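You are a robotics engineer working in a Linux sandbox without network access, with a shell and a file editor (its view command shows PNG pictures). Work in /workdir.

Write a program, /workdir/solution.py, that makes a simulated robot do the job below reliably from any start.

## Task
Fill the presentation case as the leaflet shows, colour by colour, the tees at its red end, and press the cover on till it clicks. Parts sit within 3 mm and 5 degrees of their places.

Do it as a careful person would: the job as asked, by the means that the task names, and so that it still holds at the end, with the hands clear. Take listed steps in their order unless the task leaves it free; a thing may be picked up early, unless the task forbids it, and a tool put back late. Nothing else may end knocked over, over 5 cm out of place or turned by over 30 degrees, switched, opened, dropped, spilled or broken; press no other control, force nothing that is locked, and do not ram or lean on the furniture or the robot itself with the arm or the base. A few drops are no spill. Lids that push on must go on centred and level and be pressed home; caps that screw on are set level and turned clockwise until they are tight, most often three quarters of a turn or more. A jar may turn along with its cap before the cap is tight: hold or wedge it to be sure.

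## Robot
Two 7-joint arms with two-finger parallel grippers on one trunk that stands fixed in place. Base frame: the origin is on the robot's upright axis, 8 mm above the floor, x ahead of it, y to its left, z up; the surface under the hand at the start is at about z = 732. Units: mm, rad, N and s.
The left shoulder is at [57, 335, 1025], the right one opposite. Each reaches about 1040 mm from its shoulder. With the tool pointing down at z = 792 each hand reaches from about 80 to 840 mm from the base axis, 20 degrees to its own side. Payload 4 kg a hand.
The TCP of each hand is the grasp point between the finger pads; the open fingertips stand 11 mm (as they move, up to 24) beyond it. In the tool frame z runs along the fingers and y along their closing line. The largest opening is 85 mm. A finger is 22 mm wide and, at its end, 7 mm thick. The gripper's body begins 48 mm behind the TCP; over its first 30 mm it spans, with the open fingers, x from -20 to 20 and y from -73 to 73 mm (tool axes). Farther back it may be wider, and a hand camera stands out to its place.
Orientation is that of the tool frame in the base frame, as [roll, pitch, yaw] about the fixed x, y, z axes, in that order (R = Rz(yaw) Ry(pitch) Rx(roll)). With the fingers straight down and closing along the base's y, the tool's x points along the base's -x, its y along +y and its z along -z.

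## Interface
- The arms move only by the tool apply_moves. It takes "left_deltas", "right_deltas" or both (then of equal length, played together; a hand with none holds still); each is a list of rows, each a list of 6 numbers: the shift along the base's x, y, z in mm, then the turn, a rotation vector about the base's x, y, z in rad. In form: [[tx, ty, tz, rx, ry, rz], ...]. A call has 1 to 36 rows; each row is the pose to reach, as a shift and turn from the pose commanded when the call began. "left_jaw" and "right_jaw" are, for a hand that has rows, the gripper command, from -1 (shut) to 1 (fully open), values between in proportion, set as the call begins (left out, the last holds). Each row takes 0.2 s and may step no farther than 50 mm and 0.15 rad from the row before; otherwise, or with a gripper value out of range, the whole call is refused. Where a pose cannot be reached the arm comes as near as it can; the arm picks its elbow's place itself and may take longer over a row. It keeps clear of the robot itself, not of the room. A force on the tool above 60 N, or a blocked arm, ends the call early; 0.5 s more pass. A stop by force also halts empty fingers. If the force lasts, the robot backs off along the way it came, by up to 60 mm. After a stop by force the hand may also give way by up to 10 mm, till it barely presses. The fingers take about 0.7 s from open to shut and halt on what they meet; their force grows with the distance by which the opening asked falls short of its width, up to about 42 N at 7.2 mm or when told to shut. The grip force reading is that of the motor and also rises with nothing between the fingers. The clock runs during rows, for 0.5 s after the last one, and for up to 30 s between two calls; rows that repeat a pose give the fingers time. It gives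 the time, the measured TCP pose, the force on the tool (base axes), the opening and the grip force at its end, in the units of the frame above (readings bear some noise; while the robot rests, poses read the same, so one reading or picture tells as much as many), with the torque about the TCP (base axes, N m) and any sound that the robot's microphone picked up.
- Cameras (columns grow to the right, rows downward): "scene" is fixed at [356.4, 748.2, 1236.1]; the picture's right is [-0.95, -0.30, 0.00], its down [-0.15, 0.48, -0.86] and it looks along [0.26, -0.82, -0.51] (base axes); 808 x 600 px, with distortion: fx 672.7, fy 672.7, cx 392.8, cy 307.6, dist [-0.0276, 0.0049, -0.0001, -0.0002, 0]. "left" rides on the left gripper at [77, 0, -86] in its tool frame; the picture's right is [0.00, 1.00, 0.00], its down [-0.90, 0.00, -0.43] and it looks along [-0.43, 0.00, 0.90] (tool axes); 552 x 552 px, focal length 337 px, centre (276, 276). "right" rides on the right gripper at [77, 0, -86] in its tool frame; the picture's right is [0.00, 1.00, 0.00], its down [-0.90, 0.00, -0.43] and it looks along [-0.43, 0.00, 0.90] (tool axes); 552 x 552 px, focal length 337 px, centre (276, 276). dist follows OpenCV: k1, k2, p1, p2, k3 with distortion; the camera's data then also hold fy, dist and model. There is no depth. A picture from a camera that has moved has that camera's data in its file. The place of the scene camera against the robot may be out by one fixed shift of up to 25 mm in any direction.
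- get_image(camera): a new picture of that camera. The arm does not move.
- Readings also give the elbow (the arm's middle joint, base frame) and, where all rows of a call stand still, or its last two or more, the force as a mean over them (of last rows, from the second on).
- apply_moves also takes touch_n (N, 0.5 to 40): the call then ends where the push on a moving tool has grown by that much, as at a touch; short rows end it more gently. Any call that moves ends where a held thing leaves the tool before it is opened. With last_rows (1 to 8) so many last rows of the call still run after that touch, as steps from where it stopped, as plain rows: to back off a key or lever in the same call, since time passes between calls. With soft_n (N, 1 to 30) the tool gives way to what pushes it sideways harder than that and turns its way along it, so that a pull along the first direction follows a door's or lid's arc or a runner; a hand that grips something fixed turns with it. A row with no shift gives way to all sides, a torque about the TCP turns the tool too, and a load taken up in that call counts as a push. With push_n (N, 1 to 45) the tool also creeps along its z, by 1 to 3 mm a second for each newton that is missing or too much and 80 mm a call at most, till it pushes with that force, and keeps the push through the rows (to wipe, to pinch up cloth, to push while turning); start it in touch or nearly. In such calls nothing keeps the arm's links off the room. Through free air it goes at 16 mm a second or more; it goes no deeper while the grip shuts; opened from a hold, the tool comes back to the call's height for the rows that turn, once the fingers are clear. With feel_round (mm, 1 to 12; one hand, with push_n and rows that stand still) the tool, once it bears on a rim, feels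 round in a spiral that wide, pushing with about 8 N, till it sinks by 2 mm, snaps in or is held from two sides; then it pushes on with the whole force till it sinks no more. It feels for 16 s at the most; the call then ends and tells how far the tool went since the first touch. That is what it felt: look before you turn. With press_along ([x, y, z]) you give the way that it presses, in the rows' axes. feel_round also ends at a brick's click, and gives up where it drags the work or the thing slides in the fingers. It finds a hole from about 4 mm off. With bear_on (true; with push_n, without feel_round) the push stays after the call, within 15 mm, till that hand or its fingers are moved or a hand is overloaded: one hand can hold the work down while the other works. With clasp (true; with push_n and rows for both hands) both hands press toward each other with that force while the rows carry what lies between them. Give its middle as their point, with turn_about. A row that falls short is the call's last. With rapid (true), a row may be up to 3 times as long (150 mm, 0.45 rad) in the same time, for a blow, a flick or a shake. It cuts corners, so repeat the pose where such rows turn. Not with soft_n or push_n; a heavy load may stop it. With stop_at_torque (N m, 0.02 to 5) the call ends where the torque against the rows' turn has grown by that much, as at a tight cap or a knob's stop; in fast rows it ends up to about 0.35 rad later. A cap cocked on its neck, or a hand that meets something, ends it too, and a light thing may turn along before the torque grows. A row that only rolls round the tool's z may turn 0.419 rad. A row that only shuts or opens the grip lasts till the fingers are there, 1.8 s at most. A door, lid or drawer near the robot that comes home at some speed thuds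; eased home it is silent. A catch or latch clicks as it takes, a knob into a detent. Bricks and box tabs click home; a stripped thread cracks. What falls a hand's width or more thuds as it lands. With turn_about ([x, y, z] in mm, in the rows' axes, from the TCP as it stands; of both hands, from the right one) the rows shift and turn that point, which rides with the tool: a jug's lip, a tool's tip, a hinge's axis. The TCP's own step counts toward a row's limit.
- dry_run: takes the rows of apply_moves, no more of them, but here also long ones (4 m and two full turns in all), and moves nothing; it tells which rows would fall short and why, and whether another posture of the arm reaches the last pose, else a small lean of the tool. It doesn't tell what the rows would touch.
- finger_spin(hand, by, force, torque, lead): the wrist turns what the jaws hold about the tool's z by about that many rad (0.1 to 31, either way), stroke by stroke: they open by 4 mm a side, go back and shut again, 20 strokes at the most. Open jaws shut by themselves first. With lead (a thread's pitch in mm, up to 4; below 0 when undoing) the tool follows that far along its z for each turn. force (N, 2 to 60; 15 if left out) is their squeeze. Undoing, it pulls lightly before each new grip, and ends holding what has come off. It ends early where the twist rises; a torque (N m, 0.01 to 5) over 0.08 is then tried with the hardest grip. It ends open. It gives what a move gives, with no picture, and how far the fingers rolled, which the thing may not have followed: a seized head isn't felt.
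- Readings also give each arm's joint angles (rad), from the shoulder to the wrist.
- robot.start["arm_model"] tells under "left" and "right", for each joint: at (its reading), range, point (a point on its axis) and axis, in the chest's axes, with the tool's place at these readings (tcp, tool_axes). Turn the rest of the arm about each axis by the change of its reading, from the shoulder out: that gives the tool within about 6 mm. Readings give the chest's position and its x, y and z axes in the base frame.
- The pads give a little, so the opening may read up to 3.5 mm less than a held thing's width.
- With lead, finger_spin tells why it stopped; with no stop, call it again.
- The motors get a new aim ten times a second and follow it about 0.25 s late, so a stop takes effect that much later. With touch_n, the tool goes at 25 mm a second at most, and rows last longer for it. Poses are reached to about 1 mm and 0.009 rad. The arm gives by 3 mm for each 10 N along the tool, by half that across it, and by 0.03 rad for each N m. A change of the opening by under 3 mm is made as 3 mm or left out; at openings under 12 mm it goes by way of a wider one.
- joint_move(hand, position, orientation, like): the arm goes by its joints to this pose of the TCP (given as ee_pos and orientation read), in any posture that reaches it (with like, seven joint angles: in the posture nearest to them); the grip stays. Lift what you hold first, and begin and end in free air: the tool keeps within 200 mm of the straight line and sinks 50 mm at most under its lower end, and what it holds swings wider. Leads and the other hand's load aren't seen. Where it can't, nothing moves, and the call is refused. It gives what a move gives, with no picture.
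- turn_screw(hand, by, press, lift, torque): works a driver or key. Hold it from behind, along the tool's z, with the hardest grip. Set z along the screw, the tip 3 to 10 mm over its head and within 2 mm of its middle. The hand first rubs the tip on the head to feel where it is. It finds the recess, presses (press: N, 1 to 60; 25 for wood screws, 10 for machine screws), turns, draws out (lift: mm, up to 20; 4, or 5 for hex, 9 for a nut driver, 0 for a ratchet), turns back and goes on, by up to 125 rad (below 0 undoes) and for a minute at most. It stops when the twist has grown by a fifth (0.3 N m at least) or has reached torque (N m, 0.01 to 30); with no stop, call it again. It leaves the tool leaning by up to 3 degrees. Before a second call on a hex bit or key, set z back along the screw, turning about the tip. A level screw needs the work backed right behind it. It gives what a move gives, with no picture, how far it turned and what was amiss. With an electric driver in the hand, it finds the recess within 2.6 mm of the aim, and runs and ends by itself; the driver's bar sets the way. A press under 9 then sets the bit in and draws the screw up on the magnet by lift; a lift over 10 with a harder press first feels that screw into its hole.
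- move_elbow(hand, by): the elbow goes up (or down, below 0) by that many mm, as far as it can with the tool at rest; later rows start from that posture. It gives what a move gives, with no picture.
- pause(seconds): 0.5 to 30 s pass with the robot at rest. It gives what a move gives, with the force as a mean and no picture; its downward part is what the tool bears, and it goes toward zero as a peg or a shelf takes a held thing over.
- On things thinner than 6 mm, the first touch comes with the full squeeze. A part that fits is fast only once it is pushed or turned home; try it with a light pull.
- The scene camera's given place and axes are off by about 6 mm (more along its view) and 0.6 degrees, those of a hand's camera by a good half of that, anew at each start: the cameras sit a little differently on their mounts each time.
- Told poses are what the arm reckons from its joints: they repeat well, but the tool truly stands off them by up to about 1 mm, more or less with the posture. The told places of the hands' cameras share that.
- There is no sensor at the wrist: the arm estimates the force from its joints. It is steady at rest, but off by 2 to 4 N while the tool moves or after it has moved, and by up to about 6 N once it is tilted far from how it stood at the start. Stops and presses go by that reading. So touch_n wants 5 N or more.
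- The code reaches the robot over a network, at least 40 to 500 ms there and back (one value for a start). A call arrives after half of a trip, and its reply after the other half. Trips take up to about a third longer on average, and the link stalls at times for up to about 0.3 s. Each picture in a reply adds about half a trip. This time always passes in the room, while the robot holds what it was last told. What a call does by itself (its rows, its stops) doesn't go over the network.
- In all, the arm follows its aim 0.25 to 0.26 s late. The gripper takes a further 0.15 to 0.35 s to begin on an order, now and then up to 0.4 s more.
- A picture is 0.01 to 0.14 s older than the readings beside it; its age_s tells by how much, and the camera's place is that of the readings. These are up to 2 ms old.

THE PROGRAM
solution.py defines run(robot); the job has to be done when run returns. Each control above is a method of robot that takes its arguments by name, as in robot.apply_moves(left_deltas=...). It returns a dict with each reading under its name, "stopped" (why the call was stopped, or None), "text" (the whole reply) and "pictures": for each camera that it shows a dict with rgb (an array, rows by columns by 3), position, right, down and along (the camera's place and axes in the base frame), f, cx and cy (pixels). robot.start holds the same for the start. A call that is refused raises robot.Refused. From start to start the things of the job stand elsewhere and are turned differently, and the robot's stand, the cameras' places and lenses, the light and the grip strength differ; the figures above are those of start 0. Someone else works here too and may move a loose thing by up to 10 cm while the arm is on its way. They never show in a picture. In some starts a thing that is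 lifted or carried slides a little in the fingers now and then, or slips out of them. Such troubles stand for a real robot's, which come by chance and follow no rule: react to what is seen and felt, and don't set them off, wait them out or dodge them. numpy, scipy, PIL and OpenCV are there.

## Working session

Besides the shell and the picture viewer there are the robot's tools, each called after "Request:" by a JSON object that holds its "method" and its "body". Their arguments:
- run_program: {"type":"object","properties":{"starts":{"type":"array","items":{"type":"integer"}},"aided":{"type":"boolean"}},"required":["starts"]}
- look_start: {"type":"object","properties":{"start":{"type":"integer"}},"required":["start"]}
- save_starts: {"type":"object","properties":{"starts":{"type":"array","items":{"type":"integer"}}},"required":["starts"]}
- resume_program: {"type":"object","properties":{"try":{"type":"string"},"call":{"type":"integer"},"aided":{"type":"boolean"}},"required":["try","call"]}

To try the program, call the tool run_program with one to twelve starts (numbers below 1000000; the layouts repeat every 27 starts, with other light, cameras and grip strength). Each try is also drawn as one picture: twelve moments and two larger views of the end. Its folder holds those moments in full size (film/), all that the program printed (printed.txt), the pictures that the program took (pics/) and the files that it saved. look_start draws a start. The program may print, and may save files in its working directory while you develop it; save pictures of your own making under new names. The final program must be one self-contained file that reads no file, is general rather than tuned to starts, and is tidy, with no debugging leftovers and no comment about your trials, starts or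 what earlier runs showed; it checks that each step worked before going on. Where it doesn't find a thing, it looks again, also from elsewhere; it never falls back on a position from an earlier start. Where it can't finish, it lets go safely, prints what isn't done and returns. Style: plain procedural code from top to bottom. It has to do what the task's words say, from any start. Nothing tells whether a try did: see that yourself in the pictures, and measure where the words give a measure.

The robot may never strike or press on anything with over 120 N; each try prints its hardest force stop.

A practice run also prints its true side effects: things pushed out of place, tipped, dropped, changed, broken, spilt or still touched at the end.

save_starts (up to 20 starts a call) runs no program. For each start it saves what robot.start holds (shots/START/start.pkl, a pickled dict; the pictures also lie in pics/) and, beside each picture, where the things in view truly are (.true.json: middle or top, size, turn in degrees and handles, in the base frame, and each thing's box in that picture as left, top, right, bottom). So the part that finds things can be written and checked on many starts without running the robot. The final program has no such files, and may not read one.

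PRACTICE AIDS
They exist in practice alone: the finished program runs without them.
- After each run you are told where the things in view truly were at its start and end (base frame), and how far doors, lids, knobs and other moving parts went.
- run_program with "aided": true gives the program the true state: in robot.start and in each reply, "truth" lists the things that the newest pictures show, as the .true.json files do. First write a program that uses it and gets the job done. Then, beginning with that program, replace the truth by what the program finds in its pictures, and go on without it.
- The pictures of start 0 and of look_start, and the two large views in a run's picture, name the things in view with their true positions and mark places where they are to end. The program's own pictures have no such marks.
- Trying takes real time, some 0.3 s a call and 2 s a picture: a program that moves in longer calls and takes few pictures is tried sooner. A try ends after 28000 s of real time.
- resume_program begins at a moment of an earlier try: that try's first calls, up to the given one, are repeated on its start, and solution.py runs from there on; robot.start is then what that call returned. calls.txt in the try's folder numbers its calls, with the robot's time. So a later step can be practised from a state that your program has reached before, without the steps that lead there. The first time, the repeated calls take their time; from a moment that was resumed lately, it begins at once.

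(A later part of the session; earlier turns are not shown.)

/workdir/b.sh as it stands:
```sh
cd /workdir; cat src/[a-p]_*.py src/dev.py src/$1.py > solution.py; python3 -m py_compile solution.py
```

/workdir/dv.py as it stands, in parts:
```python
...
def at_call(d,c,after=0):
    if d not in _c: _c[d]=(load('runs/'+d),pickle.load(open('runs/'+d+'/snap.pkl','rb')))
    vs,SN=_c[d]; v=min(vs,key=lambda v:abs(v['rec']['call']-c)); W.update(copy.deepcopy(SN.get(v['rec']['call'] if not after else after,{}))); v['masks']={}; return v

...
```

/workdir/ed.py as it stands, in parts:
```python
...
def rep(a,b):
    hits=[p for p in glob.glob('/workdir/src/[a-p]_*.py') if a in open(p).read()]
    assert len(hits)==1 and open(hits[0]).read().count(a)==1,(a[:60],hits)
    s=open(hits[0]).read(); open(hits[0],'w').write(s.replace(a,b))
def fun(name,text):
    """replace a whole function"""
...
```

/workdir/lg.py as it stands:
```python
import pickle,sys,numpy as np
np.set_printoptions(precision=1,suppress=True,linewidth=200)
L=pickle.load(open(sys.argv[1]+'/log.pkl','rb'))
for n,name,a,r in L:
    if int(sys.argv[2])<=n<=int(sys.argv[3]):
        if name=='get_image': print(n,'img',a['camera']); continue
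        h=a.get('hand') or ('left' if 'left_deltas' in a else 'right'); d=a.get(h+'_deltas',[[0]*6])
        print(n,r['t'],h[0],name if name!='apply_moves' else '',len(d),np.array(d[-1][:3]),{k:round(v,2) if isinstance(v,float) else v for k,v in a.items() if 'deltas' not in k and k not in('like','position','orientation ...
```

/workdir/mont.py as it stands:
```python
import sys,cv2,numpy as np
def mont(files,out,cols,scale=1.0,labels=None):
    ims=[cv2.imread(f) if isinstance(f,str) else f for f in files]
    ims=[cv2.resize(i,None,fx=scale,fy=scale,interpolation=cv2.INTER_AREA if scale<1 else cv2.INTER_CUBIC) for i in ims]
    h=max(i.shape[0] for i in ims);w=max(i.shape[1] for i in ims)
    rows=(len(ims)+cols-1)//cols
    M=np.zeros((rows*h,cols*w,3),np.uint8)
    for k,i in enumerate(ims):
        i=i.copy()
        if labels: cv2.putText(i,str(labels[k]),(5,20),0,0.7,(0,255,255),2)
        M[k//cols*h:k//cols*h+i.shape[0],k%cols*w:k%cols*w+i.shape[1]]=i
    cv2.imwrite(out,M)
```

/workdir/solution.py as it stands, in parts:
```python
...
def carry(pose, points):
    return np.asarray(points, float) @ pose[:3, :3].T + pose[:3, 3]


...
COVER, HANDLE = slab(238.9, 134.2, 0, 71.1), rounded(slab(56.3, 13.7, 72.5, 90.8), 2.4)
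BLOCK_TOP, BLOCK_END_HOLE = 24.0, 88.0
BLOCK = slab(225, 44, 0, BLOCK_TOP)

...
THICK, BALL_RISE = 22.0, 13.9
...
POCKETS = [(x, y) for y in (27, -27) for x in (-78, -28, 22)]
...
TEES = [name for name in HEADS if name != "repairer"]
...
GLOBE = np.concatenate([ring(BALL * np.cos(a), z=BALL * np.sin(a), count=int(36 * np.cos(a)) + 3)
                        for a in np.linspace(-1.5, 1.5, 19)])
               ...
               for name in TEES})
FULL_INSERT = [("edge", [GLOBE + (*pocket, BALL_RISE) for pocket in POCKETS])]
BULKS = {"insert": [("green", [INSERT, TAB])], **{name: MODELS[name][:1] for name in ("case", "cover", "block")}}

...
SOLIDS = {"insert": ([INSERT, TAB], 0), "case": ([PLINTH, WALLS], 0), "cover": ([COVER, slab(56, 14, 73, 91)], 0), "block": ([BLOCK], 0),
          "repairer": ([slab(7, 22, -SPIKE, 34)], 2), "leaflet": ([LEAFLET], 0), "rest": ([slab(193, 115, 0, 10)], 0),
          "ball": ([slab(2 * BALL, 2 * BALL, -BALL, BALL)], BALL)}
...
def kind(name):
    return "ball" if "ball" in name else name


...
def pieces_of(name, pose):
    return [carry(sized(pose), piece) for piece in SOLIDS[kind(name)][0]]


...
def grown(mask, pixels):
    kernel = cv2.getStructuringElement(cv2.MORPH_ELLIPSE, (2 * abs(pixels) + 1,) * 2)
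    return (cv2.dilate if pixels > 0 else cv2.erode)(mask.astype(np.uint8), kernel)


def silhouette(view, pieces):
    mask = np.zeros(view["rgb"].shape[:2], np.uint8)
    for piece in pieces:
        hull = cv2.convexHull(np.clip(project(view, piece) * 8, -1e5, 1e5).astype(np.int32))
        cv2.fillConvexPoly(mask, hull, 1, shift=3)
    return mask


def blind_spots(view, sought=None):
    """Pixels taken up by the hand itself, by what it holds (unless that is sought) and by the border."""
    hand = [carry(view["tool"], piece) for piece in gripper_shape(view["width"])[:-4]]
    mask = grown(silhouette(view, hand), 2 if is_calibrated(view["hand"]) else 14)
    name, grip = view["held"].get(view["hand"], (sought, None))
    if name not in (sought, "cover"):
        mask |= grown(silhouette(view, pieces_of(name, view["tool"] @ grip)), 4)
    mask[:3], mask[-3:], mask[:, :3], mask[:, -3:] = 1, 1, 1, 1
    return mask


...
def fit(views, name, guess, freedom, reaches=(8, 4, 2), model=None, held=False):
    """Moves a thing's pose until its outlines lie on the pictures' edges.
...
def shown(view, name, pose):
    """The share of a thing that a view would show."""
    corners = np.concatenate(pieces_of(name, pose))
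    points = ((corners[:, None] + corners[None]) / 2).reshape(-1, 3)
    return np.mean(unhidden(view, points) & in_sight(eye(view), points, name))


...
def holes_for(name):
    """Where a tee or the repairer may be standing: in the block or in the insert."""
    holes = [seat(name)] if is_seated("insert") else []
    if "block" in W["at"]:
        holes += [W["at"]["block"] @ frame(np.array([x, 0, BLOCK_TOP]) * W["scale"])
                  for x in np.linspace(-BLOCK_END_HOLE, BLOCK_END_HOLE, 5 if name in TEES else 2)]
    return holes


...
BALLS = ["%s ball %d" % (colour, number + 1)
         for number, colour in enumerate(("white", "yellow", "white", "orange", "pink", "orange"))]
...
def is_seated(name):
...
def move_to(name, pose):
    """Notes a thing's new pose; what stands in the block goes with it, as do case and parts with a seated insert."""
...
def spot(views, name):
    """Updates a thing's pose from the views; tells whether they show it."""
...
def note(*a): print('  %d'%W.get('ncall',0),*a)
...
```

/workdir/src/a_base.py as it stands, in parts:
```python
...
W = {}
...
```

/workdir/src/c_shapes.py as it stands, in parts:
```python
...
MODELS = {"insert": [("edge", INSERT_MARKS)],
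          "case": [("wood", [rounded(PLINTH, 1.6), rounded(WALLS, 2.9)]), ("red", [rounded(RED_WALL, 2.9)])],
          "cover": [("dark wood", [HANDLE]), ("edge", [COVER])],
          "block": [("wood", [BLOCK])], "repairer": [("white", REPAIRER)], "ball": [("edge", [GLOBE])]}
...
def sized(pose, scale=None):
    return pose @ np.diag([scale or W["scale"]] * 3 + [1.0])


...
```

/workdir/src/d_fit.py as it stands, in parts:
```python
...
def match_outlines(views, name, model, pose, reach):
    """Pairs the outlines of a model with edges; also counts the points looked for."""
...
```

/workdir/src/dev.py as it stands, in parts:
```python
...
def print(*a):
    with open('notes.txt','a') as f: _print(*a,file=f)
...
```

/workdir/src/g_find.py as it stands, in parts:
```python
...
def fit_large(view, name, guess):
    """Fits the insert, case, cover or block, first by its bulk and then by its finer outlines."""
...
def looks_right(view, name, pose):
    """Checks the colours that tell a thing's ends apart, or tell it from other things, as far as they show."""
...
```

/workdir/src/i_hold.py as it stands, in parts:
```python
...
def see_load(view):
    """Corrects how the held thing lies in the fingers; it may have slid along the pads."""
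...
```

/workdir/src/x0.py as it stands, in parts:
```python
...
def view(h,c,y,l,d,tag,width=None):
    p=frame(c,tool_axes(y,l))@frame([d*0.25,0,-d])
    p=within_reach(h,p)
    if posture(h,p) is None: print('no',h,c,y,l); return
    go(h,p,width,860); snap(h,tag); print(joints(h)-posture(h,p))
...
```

```bash
cd /workdir && cat src/i_hold.py | tail -n +331
```

```text
        jaws(giver, opening(giver) + 17)
        back_off(giver, 90)
        back_off(taker, 50)
    else:
        back_off(taker, 90)
        check_load()
        set_down(giver)
        raise RuntimeError("the %s hand didn't get the %s" % (taker, name))


def fetch(name):
    """Takes one step toward holding a part by its top; gives the hand once it does."""
    hand = holder(name)
    if hand and (name not in HEADS or W["held"][hand][1][2, 2] < -0.7):
        return hand
    if hand:
        hand_over(hand, name)
    elif name not in W["at"]:
        search(name)
    elif is_upright(W["at"][name]):
        take_standing(name)
    else:
        take_lying(name)
    return None


# ------------------------------------------------------------------ putting the parts in

def see_seat(view, name):
    """Updates what a held part is to go into; tells whether the view shows it."""
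    if name == "insert":
        # In some grips the insert hides all of the case; then the touch on its rim has to tell.
        return shown(view, "case", W["at"]["case"]) < 0.1 or spot([view], "case")
    if name != "cover":
        return spot([view], "insert")
    # Through the cover, the balls show best.
    known, W["at"] = W["at"], {}
    pose, share = fit([view], "insert", known["insert"], [3, 3, 0, 0, 0, 0.02], (8, 4, 2), FULL_INSERT)
    W["at"] = known
    note("through cover", round(share, 2), (pose - W["at"]["insert"])[:3, 3])
    if share > 0.65:
        move_to("insert", pose)
    return share > 0.65


def bring(hand, name, height):
    """Holds a part over its seat and looks at both; gives the seat as turned to suit the arm."""
    before = seat(name)
    grip = inverse(W["held"][hand][1])
    if name in BALLS:
        grip = frame(axes=tool_axes(0.0)) @ frame(-W["held"][hand][1][:3, 3])
    tool = best_stance(hand, name, before, grip, opening(hand) + 6)[1]
    if tool is None:
        set_down(hand)
        raise RuntimeError("the %s hand can't get the %s to its place" % (hand, name))
    target = tool @ W["held"][hand][1]
    travel(hand, shifted(tool, UP * height))
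    view = take_view(hand)
    see_load(view)
    if not see_seat(view, name):
        if name in LEAST_SHARE:
            set_down(hand)
        search("case" if name == "insert" else "insert")
        raise RuntimeError("the place for the %s was not seen under the hand" % name)
    note("seat moved", (seat(name) - before)[:3, 3])
    if has_moved(seat(name), before, 12):
        raise RuntimeError("the case is not where it was")
    return seat(name) @ inverse(before) @ target


def ease_in(hand, target, corner, side):
    """Enters a close fit with one corner first, slides that corner home and then comes level.

    corner is given in the part's frame; side is 1 to enter within the case's rim and -1 to go round it.
    """
    outward = np.r_[np.sign(corner[:2]), 0.0]
    rim = W["at"]["case"][2, 3] + RIM * W["scale"] - carry(target, corner)[2]

    def posed(out, height, tilt):
        tipped = turn(np.array([-0.06 * outward[1], 0.035 * outward[0], 0.0]) * tilt)
        return tool_for(hand, target @ frame(corner + outward * side * out + UP * (rim + height), tipped) @ frame(-corner))

    for pose, touch, step in ((posed(-3, 8, 1), 9, 5), (posed(-3, -3.5, 1), 8, 2), (posed(1.6, -3.5, 1), 14, 2),
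                              (posed(1.2, -5, 0), 12, 2), (posed(0, -8, 0), 12, 2)):
        if not lower(hand, pose, touch, step):
            note("ease", force(hand), (tcp(hand) - pose)[:3, 3])
            return False
    return sink(hand, target) < 5


def sink(hand, target):
    """Lowers the held part until it rests; gives how far above the target it then is."""
    lower(hand, shifted(tool_for(hand, target), -UP * 9), 8, 2)
    note("left above", (load_pose(hand) - target)[:3, 3], force(hand))
    return (load_pose(hand) - target)[2, 3]


def near_side(hand, pose):
    """The signs of x and y of a thing's corner that faces the shoulder; dipping that one takes no extra reach."""
    return np.sign(carry(inverse(pose), W["arms"][hand]["shoulder"])[:2])


def place_insert(hand):
    target = bring(hand, "insert", HOVER + 15)
    return ease_in(hand, target, np.array([107, 55 * near_side(hand, target)[1], -THICK]) * W["scale"], 1)


def place_ball(hand, name):
    target = bring(hand, name, HOVER)
    tool = shifted(tcp(hand), (target - load_pose(hand))[:3, 3])
    line(hand, shifted(tool, UP * 32), 12)
    check_load()
    lower(hand, shifted(tool, UP * 0.7))
    return is_at(hand, tool, 6.0)


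def place_pin(hand, name):
    """Sets a tee or the repairer in its holes; if it stands on the insert instead, tries a little along the pads."""
    target = bring(hand, name, HOVER - 10)
    along = unit(np.cross(tcp(hand)[:3, 1], UP))
    for offset in (0, 0, 2.5, -2.5, 5, -5):
        aim = shifted(target, along * offset)
        line(hand, shifted(tool_for(hand, aim), UP * (SPIKE + 9)), 10)
        check_load()
        if sink(hand, aim) < 8:
            return True
        rise(hand, 8, 4)
        see_load(take_view(hand))
    return False


def place_cover(hand):
    """Sets the cover over the rim and presses till it clicks, harder if the first press isn't enough."""
    target = bring(hand, "cover", HOVER + 15)
    if ease_in(hand, target, np.r_[near_side(hand, target) * [116, 64], 0] * W["scale"], -1):
        lower(hand, shifted(tcp(hand), -UP * 20), 38, 1.2)
        if not is_seated("cover"):
            deepest = shifted(tcp(hand), -UP * 16)
            play(hand, between(tcp(hand), deepest, 1.5) + [deepest] * 3 + between(deepest, tcp(hand), 4))
        note("pressed", (load_pose(hand) - target)[:3, 3], W["heard"])
    return is_seated("cover")


def place(hand, name):
    """Puts the held part in its seat, lets go and looks at how it sits."""
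    if name in ("insert", "cover"):
        home = place_insert(hand) if name == "insert" else place_cover(hand)
    else:
        home = place_ball(hand, name) if name in BALLS else place_pin(hand, name)
    if not home:
        rise(hand, 40, 5)
        if name == "insert":
            set_down(hand)
            inspect("case", 190)
        raise RuntimeError("the %s didn't go home" % name)
    let_go(hand, 10.0 if name in LEAST_SHARE else 6.0)
    W["at"][name] = seat(name)
    if name != "cover":
        jaws(hand, 85.0)
        check_seated(take_view(hand), [name])


def check_seated(view, names):
    """Forgets the pose of each part that the view doesn't show in its seat, so that it is looked for afresh."""
    spot([view], "case" if "insert" in names else "insert")
    for name in names:
        pose = refit(view, name, seat(name))
        note("seated", name, None if pose is None else (inverse(seat(name)) @ pose)[:3, 3])
        W["at"][name] = pose
        if pose is None or not is_seated(name):
            W["lost"][name] = seat(name)[:3, 3]
            del W["at"][name]


def put_in(name):
    note("=====", name, W["reading"]["t"])
    troubles = 0
    for _ in range(30):
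        if is_seated(name) or troubles > 7:
            break
        try:
            hand = fetch(name)
            if hand:
                place(hand, name)
        except RuntimeError as trouble:
            print("Trying again:", trouble)
            troubles += 1
    if not is_seated(name):
        raise RuntimeError("the %s could not be put in its place" % name)


def calibrate_with_retries(hand):
    for _ in range(4):
        try:
            if not is_calibrated(hand):
                calibrate(hand)
            return
        except RuntimeError as trouble:
            print("Trying again:", trouble)
            search("insert")
    raise RuntimeError("the %s camera could not be calibrated" % hand)


def get_bearings():
    """Surveys the table, calibrates one camera on the insert and notes where everything is."""
    views = []
    for hand in HANDS[::-1]:
        views += survey(hand, SURVEYS[0])
        learn_table_colour([view for view in views if view["hand"] == hand])
    if not spot(views, "insert"):
        search("insert")
    spot(views, "cover")
    calibrate_with_retries(nearest_hand(W["at"]["insert"][:3, 3] + [0, 100, 0]))
    map_table(views)
    for name in THINGS[1:]:
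        spot(views, name)
    if "cover" not in W["at"]:
        search("cover")
    inspect("case", 190)


def fill_case():
    get_bearings()
    put_in("insert")
    for hand in HANDS:
        calibrate_with_retries(hand)
    for _ in range(3):
        for name in ORDER[1:-1]:
            put_in(name)
        check_seated(inspect("insert", 130), ORDER[1:-1])
        for name in ORDER[1:-1]:
            if name not in W["at"]:
                search(name)
        if all(map(is_seated, ORDER[1:-1])):
            W["heard"].clear()
            return put_in("cover")
    raise RuntimeError("the parts don't stay in their places")
```

```bash
cd /workdir && cat dv.py ed.py sv.py brief.py py && ls runs | tail -15 && ./py lg.py runs/027_start107 135 165
```

```text
from solution import *
from mont import mont
import types,glob,json,time
def load(d,state=True):
    s=int(d.split('start')[1]); 
    st=pickle.load(open(f'shots/0/start.pkl','rb')); init(types.SimpleNamespace(start=st))
    V=pickle.load(open(d+'/views.pkl','rb')); S=pickle.load(open(d+'/state.pkl','rb'))
    if state: W.update(S)
    vs=[]
    for r in V:
        v=_make_view0(r['hand'],r['picture'],r['width'],r['tool']); v['held']=r['held']; v['rec']=r; vs.append(v)
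    return vs
import solution; _make_view0=solution._make_view
def truths(vs):
    T={}
    for v in vs:
        t=v['rec']['truth'] or []
        if isinstance(t,dict): t=t.get('things',[])
        for x in t:
            k=x['name']
            if 'ball' in k and 'rest' not in k:
                for j in range(3):
                    if k+str(j) not in T or norm(np.array(T[k+str(j)]['centre'])-x['centre'])<20: k=k+str(j);break
            T[k]=x
    return T
def img(v): return np.ascontiguousarray(np.asarray(v['rec']['picture']['rgb'])[...,::-1].astype(np.uint8))
def draw(v,items,size=480,pad=15):
    """items: (name,pose) or (shape,pose)"""
    items=[(s,P) for n,P in items for s in ([m[1] for m in MODELS[n]] if isinstance(n,str) else [n])]
    px=np.concatenate([project(v,carry(sized(P),p)) for s,P in items for p in s]); lo=np.maximum(px.min(0)-pad,0); hi=np.minimum(px.max(0)+pad,552); k=size/max((hi-lo).max(),10)
    im=cv2.warpAffine(img(v),np.array([[k,0,-lo[0]*k],[0,k,-lo[1]*k]]),(size,size),flags=cv2.INTER_CUBIC)
    for s,P in items:
        p,n=outline(v,s,sized(P),blind_spots(v,'cover') if not v['held'] else blind_spots(v,v['held'].get(v['hand'],[None])[0]))
        if len(p):
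          for q in (project(v,carry(sized(P),p))-lo)*k: cv2.circle(im,(int(round(q[0])),int(round(q[1]))),1,(0,255,0),-1)
    return im

_c={}
def at_call(d,c,after=0):
    if d not in _c: _c[d]=(load('runs/'+d),pickle.load(open('runs/'+d+'/snap.pkl','rb')))
    vs,SN=_c[d]; v=min(vs,key=lambda v:abs(v['rec']['call']-c)); W.update(copy.deepcopy(SN.get(v['rec']['call'] if not after else after,{}))); v['masks']={}; return v

def sd(v,shape,P,e):
    o=[]
    for p in shape:
        px=project(v,carry(P,p)); h=px[cv2.convexHull(px.astype(np.float32),returnPoints=False)[:,0]]
        n=unit((np.roll(h,-1,0)-h)[:,::-1]*[1,-1]); o.append((e@n.T-np.sum(n*h,1)).max(1))
    return np.min(o,0)
def frozen(v):
    v=dict(v); v['told']=eye(v); v['st']=dict(scale=W['scale'],at=dict(W['at'])); v['st']['table colour']=W['table colour']; return v
def shapefit(items,name,f,x0,sig,free,reaches=(6,4,3,2)):
    """items: (frozen view,pose)"""
    W['mount']={h:np.full(6,1e-9) for h in HANDS}; n=len(x0); x0=np.r_[x0,np.zeros(6*len(items))]; sig=np.r_[sig,np.tile(free,len(items))]; y=np.zeros(len(x0))
    for r in reaches:
        M=[]; x=x0+y*sig
        for i,(v,P) in enumerate(items):
            W.update(v['st'])
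            for k,mod in enumerate(f(x[:n])):
                M+=[(i,k,m) for m in match_outlines([v],name,[mod],lambda _:sized(nudged(P,x[n+6*i:])),r)[0] if len(m[1])]
        def res(y):
            x=x0+y*sig; F=f(x[:n])
            return np.r_[softened(np.concatenate([sd(m[0],F[k][1],sized(nudged(items[i][1],x[n+6*i:]),m[0]['st']['scale']),m[3]) for i,k,m in M]),r/4),y]
        s=least_squares(res,y,max_nfev=10); y=s.x
    x=x0+y*sig; print('rms',np.std(s.fun)); return x[:n],x[n:].reshape(-1,6)*[1,1,1,1e3,1e3,1e3]
import glob
def rep(a,b):
    hits=[p for p in glob.glob('/workdir/src/[a-p]_*.py') if a in open(p).read()]
    assert len(hits)==1 and open(hits[0]).read().count(a)==1,(a[:60],hits)
    s=open(hits[0]).read(); open(hits[0],'w').write(s.replace(a,b))
def fun(name,text):
    """replace a whole function"""
    import re
    for p in glob.glob('/workdir/src/[a-p]_*.py'):
        s=open(p).read(); m=re.search(r'^def %s\(.*?(?=\n\n\n|\n*\Z)'%name,s,re.S|re.M)
        if m:
            t=text.strip('\n'); open(p,'w').write(s[:m.start()]+t+s[m.end()+(0 if t else 3):]); return
    assert 0,name
# sv.py run  call[:name,...] ...   overlay of views
from dv import *
import sys
ims=[];lab=[]
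for a in sys.argv[1:]:
    if 'start' in a: vs=load('runs/'+a); SN=pickle.load(open('runs/'+a+'/snap.pkl','rb')); print([(v['rec']['call'],v['hand'][0]) for v in vs] if len(sys.argv)==2 else '',end=''); continue
    c,*ns=a.split(':'); c=int(c); v=min(vs,key=lambda v:abs(v['rec']['call']-c)); c=v['rec']['call']; W.update(SN.get(c,{}))
    it=[]
    for n in (ns[0].split(',') if ns else []):
        n=n.replace('_',' '); h=holder(n)
        if h: it.append((kind(n),(v['tool'] if h==v['hand'] else None)@W['held'][h][1]))
        elif n in W['at']: it.append((kind(n),W['at'][n]))
    ims.append(draw(v,it,552,int(ns[1]) if len(ns)>1 else 600) if it else img(v)); lab.append(c)
if ims: mont(ims,'tmp/a.png',min(4,len(ims)),0.72 if len(ims)>3 else 1,lab)
# condensed notes: only the unusual
import sys,re,numpy as np
for d in sys.argv[1:]:
    print('##',d); cur='';shown=True
    for l in open(d+'/notes.txt'):
        l=re.sub(r"'stops so far[^']*',? ?",'',l.strip()); v=[np.array(x.split(),float) for x in re.findall(r'\[([-\d. e+]+)\]',l)]
        if '=====' in l: cur=l; shown=False; continue
        if re.match(r"\[\d+\] \['stopped: TOUCH[^']*'\]$",l) or re.match(r"\[\d+\] \['[^']*TOUCH[^']*'\]$",l): continue
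        if l.endswith('[]') or re.search(r'handover.* (0\.[89]\d*|1\.0) \[|heard: snap|^The case is f',l): continue
        if 'pressed' in l and 'snap' in l and np.abs(v[0]).max()<2: continue
        if 'at grip' in l and np.abs(v[0]).max()<1.5: continue
        m=re.search(r'(load|through cover) ([\d.]+)',l)
        if m and float(m[2])>0.6 and np.abs(v[0]).max()<2 and (len(v)<2 or np.abs(v[1]).max()<70): continue
        if 'seat moved' in l and np.abs(v[0]).max()<2: continue
        if 'seated' in l and v and np.abs(v[0]).max()<1.3: continue
        if 'left above' in l and np.abs(v[0]).max()<2.5: continue
        if not shown: print(cur.replace('=====','==')); shown=True
        print('  ',re.sub(r'\s+',' ',l)[:130])
#!/bin/sh
PYTHONPATH=$PYTHONPATH:/workdir exec python3 "$@"
025_start33
025_start34
026_start33
027_start100
027_start101
027_start102
027_start103
027_start104
027_start105
027_start106
027_start107
027_start108
027_start109
027_start110
027_start111
135 281.5 l  4 [0. 0. 0.] {'left_jaw': 1.0} [634.0, -90.9, 854.3] F [1.3, 0.1, -0.4] w 85.2 0.1 
136 img left
137 286.6 l  10 [ 32.8 306.1 -19. ] {'left_jaw': 1.0} [666.7, 215.6, 836.0] F [1.0, 0.2, -0.7] w 85.2 0.0 
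138 img left
139 288.5 l  5 [  0.1  -0.6 -26.7] {'left_jaw': 0.2} [666.9, 215.0, 809.0] F [1.9, 1.3, 0.5] w 51.2 0.0 
140 291.1 l  10 [ -0.1   0.  -33.7] {'touch_n': 9.0} [666.8, 215.3, 774.5] F [1.8, 0.6, -1.9] w 51.2 0.0 
141 292.9 l  4 [0. 0. 0.] {'left_jaw': -1.0} [667.0, 215.2, 775.1] F [1.7, 0.6, -1.7] w 40.0 37.1 
142 295.0 l  7 [ 0.  0. 26.] {} [667.0, 215.0, 801.3] F [0.6, 0.6, -1.9] w 40.0 37.6 
143 299.9 l  17 [  11.4 -302.5   52.5] {} [678.3, -87.3, 854.0] F [1.4, 0.7, 0.1] w 40.0 37.4 
144 img left
145 304.3 l  16 [-152.3 -136.8  145.8] {} [525.6, -224.3, 999.6] F [1.8, 1.0, -1.2] w 40.0 37.6 
146 img left
147 310.0 l  16 [ 152.9  136.8 -146.4] {} [678.6, -87.7, 852.4] F [0.0, -0.6, -1.6] w 40.0 37.2 
148 img left
149 315.2 l  20 [-43.4  90.8  83.1] {} [635.7, 3.8, 936.0] F [1.3, 0.1, -2.1] w 40.0 37.8 
150 img left
151 321.1 l  20 [ 42.  -92.9 -82.5] {} [677.1, -89.1, 853.3] F [2.5, 0.7, -1.4] w 40.0 37.5 
152 img left
153 322.9 l  4 [  1.4   2.  -28.7] {} [678.7, -87.1, 824.9] F [1.8, -0.9, -1.7] w 40.0 37.5 
154 325.3 l  9 [ -0.2  -0.  -31.6] {'touch_n': 9.0} [678.7, -87.1, 793.1] F [1.4, -1.0, -0.8] w 40.0 37.5 
155 327.2 l  4 [0. 0. 0.] {'left_jaw': 0.08} [678.6, -87.1, 793.2] F [1.1, -0.7, -0.6] w 46.0 0.1 
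156 329.4 l  8 [ 0.  0. 60.] {} [678.2, -87.4, 853.3] F [1.3, -0.8, -1.4] w 46.0 0.2 
157 331.4 l  4 [0. 0. 0.] {'left_jaw': 1.0} [678.3, -87.2, 853.4] F [1.6, -0.9, -1.4] w 85.2 0.0 
158 img left
159 336.0 l  11 [ 45.3 373.6 -18.1] {'left_jaw': 1.0} [724.0, 286.5, 836.0] F [1.7, -0.5, 0.7] w 85.2 0.0 
160 img left
161 337.9 l  5 [ -0.6  -0.5 -26.7] {'left_jaw': 0.2} [723.2, 286.1, 808.3] F [1.3, 0.9, -0.7] w 51.2 0.1 
162 340.5 l  10 [  0.2  -0.1 -33. ] {'touch_n': 9.0} [723.4, 285.3, 775.3] F [1.4, -0.3, -0.9] w 51.2 0.1 
163 342.5 l  4 [0. 0. 0.] {'left_jaw': -1.0} [723.6, 285.4, 775.7] F [1.7, -0.2, -0.6] w 40.0 37.5 
164 344.6 l  7 [ 0.  0. 26.] {} [723.7, 285.1, 801.5] F [1.5, -0.9, -0.6] w 40.0 37.9 
165 350.1 l  20 [-136.2 -373.6   53.6] {} [587.2, -88.6, 855.5] F [1.7, 0.3, -1.4] w 40.0 37.6 
```

```bash
cd /workdir && sh b.sh x5 && ./py sv.py 027_start107 144:insert 148:insert 152:insert 166:insert
```

```text
(no output)
```

View /workdir/tmp/a.png

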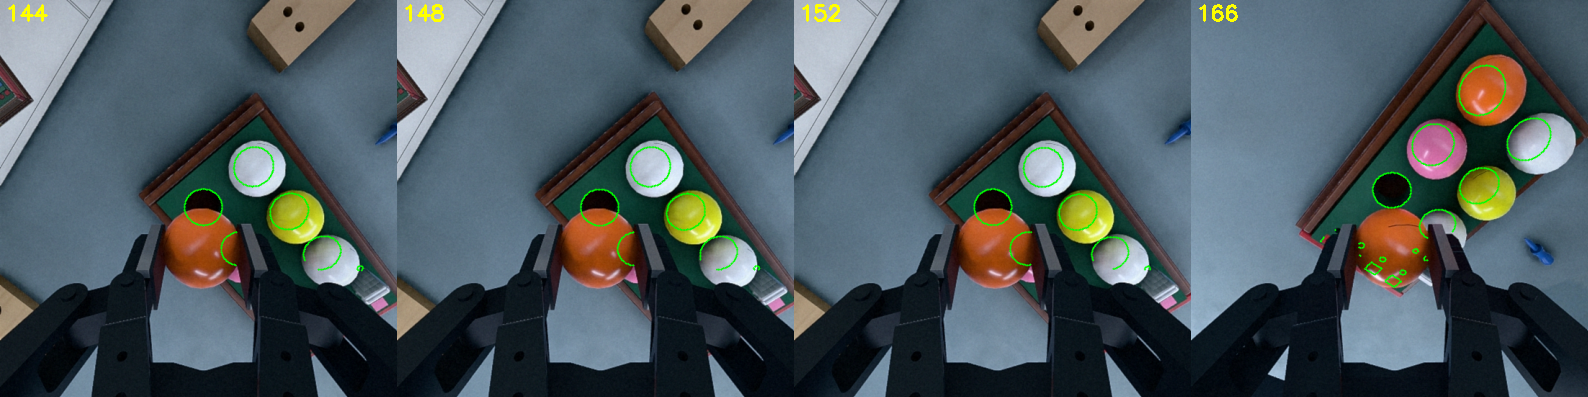

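```bash
cd /workdir && cat > tmp/x.py <<'E'
from dv import *
for c in (144,148,152,166):
    v=at_call('027_start107',c)
    see_load(v)
    P=W['at']['insert']
    m,s=match_outlines([v],'insert',MODELS['insert'],lambda _:sized(P),8)
    print(c,s,[len(x[1]) for x in m],fit_large(v,'insert',P)[1], looks_right(v,'insert',P), list(W['at']))
E
./py tmp/x.py
```

```text
  144 load 0.91 [-0.   -0.    0.01] [0. 0. 0.]
144 0 [0] 0.0 True ['cover', 'case', 'block', 'rest', 'leaflet', 'orange ball 6', 'pink tee', 'yellow tee', 'blue tee', 'red tee', 'insert', 'repairer', 'yellow ball 2', 'white ball 1', 'white ball 3', 'pink ball 5']
  148 load 0.92 [-0.   -0.01  0.  ] [0. 0. 0.]
148 0 [0] 0.0 True ['cover', 'case', 'block', 'rest', 'leaflet', 'orange ball 6', 'pink tee', 'yellow tee', 'blue tee', 'red tee', 'insert', 'repairer', 'yellow ball 2', 'white ball 1', 'white ball 3', 'pink ball 5']
  152 load 0.92 [ 0. -0. -0.] [0. 0. 0.]
152 8 [8] 0.9444444444444444 True ['cover', 'case', 'block', 'rest', 'leaflet', 'orange ball 6', 'pink tee', 'yellow tee', 'blue tee', 'red tee', 'insert', 'repairer', 'yellow ball 2', 'white ball 1', 'white ball 3', 'pink ball 5']
  166 load 0.98 [-0.    0.    0.01] [0. 0. 0.]
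166 42 [42] 1.0 True ['cover', 'case', 'block', 'rest', 'leaflet', 'pink tee', 'yellow tee', 'blue tee', 'red tee', 'insert', 'repairer', 'yellow ball 2', 'white ball 1', 'white ball 3', 'pink ball 5', 'orange ball 4']
```

```bash
cd /workdir && cat > tmp/e.py <<'E'
from ed import *
rep('''        mask |= grown(silhouette(view, pieces_of(name, view["tool"] @ grip)), 4)
''','''        shape = [GLOBE] if kind(name) == "ball" else SOLIDS[name][0]
        mask |= grown(silhouette(view, [carry(sized(view["tool"] @ grip), piece) for piece in shape]), 4)
''')
rep('''FULL_INSERT = [("edge", [GLOBE + (*pocket, BALL_RISE) for pocket in POCKETS])]
''','')
fun('see_seat','''
def spot_by_balls(view):
    """Updates the insert's pose from the balls in it; tells whether the view shows them."""
    globes = [GLOBE + (*pocket, BALL_RISE) for ball, pocket in zip(BALLS, POCKETS) if is_seated(ball)]
    if len(globes) < 2:
        return False
    known, W["at"] = W["at"], {}  # so that the balls don't count as hiding themselves
    pose, share = fit([view], "insert", known["insert"], [3, 3, 0, 0, 0, 0.02], (8, 4, 2), [("edge", globes)])
    W["at"] = known
    note("through cover", round(share, 2), (pose - W["at"]["insert"])[:3, 3])
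    if share > 0.65:
        move_to("insert", pose)
    return share > 0.65


def see_seat(view, name):
    """Updates what a held part is to go into; tells whether the view shows it."""
    if name == "insert":
        # In some grips the insert hides all of the case; then the touch on its rim has to tell.
        return shown(view, "case", W["at"]["case"]) < 0.1 or spot([view], "case")
    return (name != "cover" and spot([view], "insert")) or spot_by_balls(view)
''')
rep('''BLOCK_TOP, BLOCK_END_HOLE = 24.0, 88.0
''','''BLOCK_TOP, TEE_HOLES, REPAIRER_HOLES = 24.0, np.linspace(-88.2, 88.2, 5), (-89.8, 89.8)
''')
rep('''                  for x in np.linspace(-BLOCK_END_HOLE, BLOCK_END_HOLE, 5 if name in TEES else 2)]''',
'''                  for x in (TEE_HOLES if name in TEES else REPAIRER_HOLES)]''')
E
./py tmp/e.py && grep -n BLOCK_END src/*.py *.py | grep -v solution.py; sh b.sh x5 && cat > tmp/x.py <<'E'
from dv import *
for c in (144,148,152,166):
    v=at_call('027_start107',c)
    see_load(v)
    P=W['at']['insert']
    m,s=match_outlines([v],'insert',MODELS['insert'],lambda _:sized(P),8)
    Q,sh=fit_large(v,'insert',P)
    print(c,s,[len(x[1]) for x in m],sh,(Q-P)[:3,3], spot_by_balls(v))
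E
./py tmp/x.py; ./py brief.py runs/027_start108; ./py lg.py runs/027_start108 178 196
```

```text
  144 load 0.91 [-0.   -0.    0.01] [0. 0. 0.]
  144 through cover 0.99 [0.39 0.29 0.  ]
144 43 [43] 1.0 [ 0.03  0.79 -0.58] True
  148 load 0.92 [-0.   -0.01  0.  ] [0. 0. 0.]
  148 through cover 0.99 [ 0.1  -0.15  0.  ]
148 42 [42] 1.0 [ 0.16 -0.08  0.1 ] True
  152 load 0.92 [ 0. -0. -0.] [0. 0. 0.]
  152 through cover 0.99 [ 0.19 -1.3   0.  ]
152 44 [44] 1.0 [ 0.02 -0.37  0.04] True
  166 load 0.98 [-0.    0.    0.01] [0. 0. 0.]
  166 through cover 0.99 [ 0.02 -0.05  0.  ]
166 73 [73] 1.0 [ 0.09 -0.01  0.37] True
## runs/027_start108
106 == white ball 3 248.6
   114 load 0.95 [-0.56 -0.06 -3.15] [0. 0. 0.]
148 == orange ball 6 345.5
   157 load 1.0 [ 2.3 0.34 -5.85] [0. 0. 0.]
180 == blue tee 429.0
   Trying again: the fingers missed the blue tee
268 == cover 668.9
   288 END 725.0
178 426.3 r  8 [ 0.  0. 60.] {} [557.6, -96.7, 873.4] F [0.6, -1.1, -2.2] w 17.3 0.1 
179 429.0 r  4 [0. 0. 0.] {'right_jaw': 1.0} [557.6, -96.8, 873.1] F [0.6, -1.1, -2.2] w 85.2 0.1 
180 img right
181 434.8 r  19 [137.2 -75.  -55.8] {'right_jaw': 1.0} [695.1, -171.6, 816.6] F [-0.5, 0.0, -0.3] w 85.2 0.0 
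182 img right
183 437.6 r  5 [ -0.4  -0.9 -33.3] {'right_jaw': -0.63} [694.9, -172.3, 783.6] F [0.0, 0.0, 2.0] w 16.1 0.0 
184 441.9 r  17 [ -0.2  -0.2 -31.3] {'touch_n': 6.0} [694.6, -172.4, 756.4] F [-0.9, -1.6, 7.2] w 16.3 0.8 
185 444.1 r  4 [0. 0. 0.] {'right_jaw': -1.0} [695.8, -172.8, 755.8] F [0.5, -2.2, 5.9] w 0.0 27.5 
186 446.6 r  4 [0. 0. 0.] {'right_jaw': -0.63} [695.6, -172.7, 756.2] F [1.2, 0.4, 0.8] w 16.1 0.0 
187 448.6 r  5 [ 0.  0. 40.] {} [694.3, -172.4, 793.0] F [0.3, -0.3, -2.0] w 16.1 0.1 
188 454.0 r  22 [-53.2 152.9 175.4] {'right_jaw': 1.0} [640.8, -19.6, 967.3] F [1.1, -1.7, -0.6] w 85.2 0.1 
189 img right
190 460.7 r  12 [   8.   -58.3 -150.3] {'right_jaw': 1.0} [648.9, -78.4, 817.0] F [0.1, 0.0, -0.2] w 85.2 0.1 
191 img right
192 463.5 r  5 [ -0.4   0.4 -34. ] {'right_jaw': -0.47} [649.0, -77.5, 783.0] F [-0.4, -0.4, 1.5] w 22.3 0.0 
193 467.8 r  17 [ -0.5  -0.5 -31. ] {'touch_n': 6.0} [648.8, -78.3, 756.1] F [-1.8, -0.3, 5.1] w 22.8 0.4 
194 470.4 r  4 [0. 0. 0.] {'right_jaw': -1.0} [649.3, -78.8, 756.4] F [-1.4, 0.1, 6.0] w 11.5 38.0 
195 472.7 r  7 [ 0.  0. 26.] {} [648.4, -78.4, 778.8] F [0.6, -1.1, -2.3] w 11.5 37.4 
196 477.5 r  19 [-268.8 -127.9    7.9] {} [379.2, -205.6, 786.6] F [1.8, -0.3, 0.2] w 11.5 37.8 
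```

```bash
cd /workdir && ./py sv.py 027_start108 180:blue_tee 182:blue_tee 189:blue_tee 191:blue_tee; cat runs/027_start108/*.txt | grep -i -n "moved\|someone\|slid\|slip" | head
```

```text
292:  53 seat moved [0.06 0.1  0.  ]
298:  71 seat moved [ 0.52  0.34 -0.01]
305:  86 seat moved [0.3  0.04 1.13]
310:  100 seat moved [-0.09 -0.14  0.18]
315:  114 seat moved [ 0.37  0.11 -0.23]
320:  128 seat moved [ 0.02 -0.25 -0.08]
325:  142 seat moved [ 0.11 -0.    0.31]
330:  157 seat moved [ 0.54 -0.08 -0.67]
335:  174 seat moved [ 0.29  0.08 -1.41]
348:  221 seat moved [-0.77 -0.43 -0.92]
```

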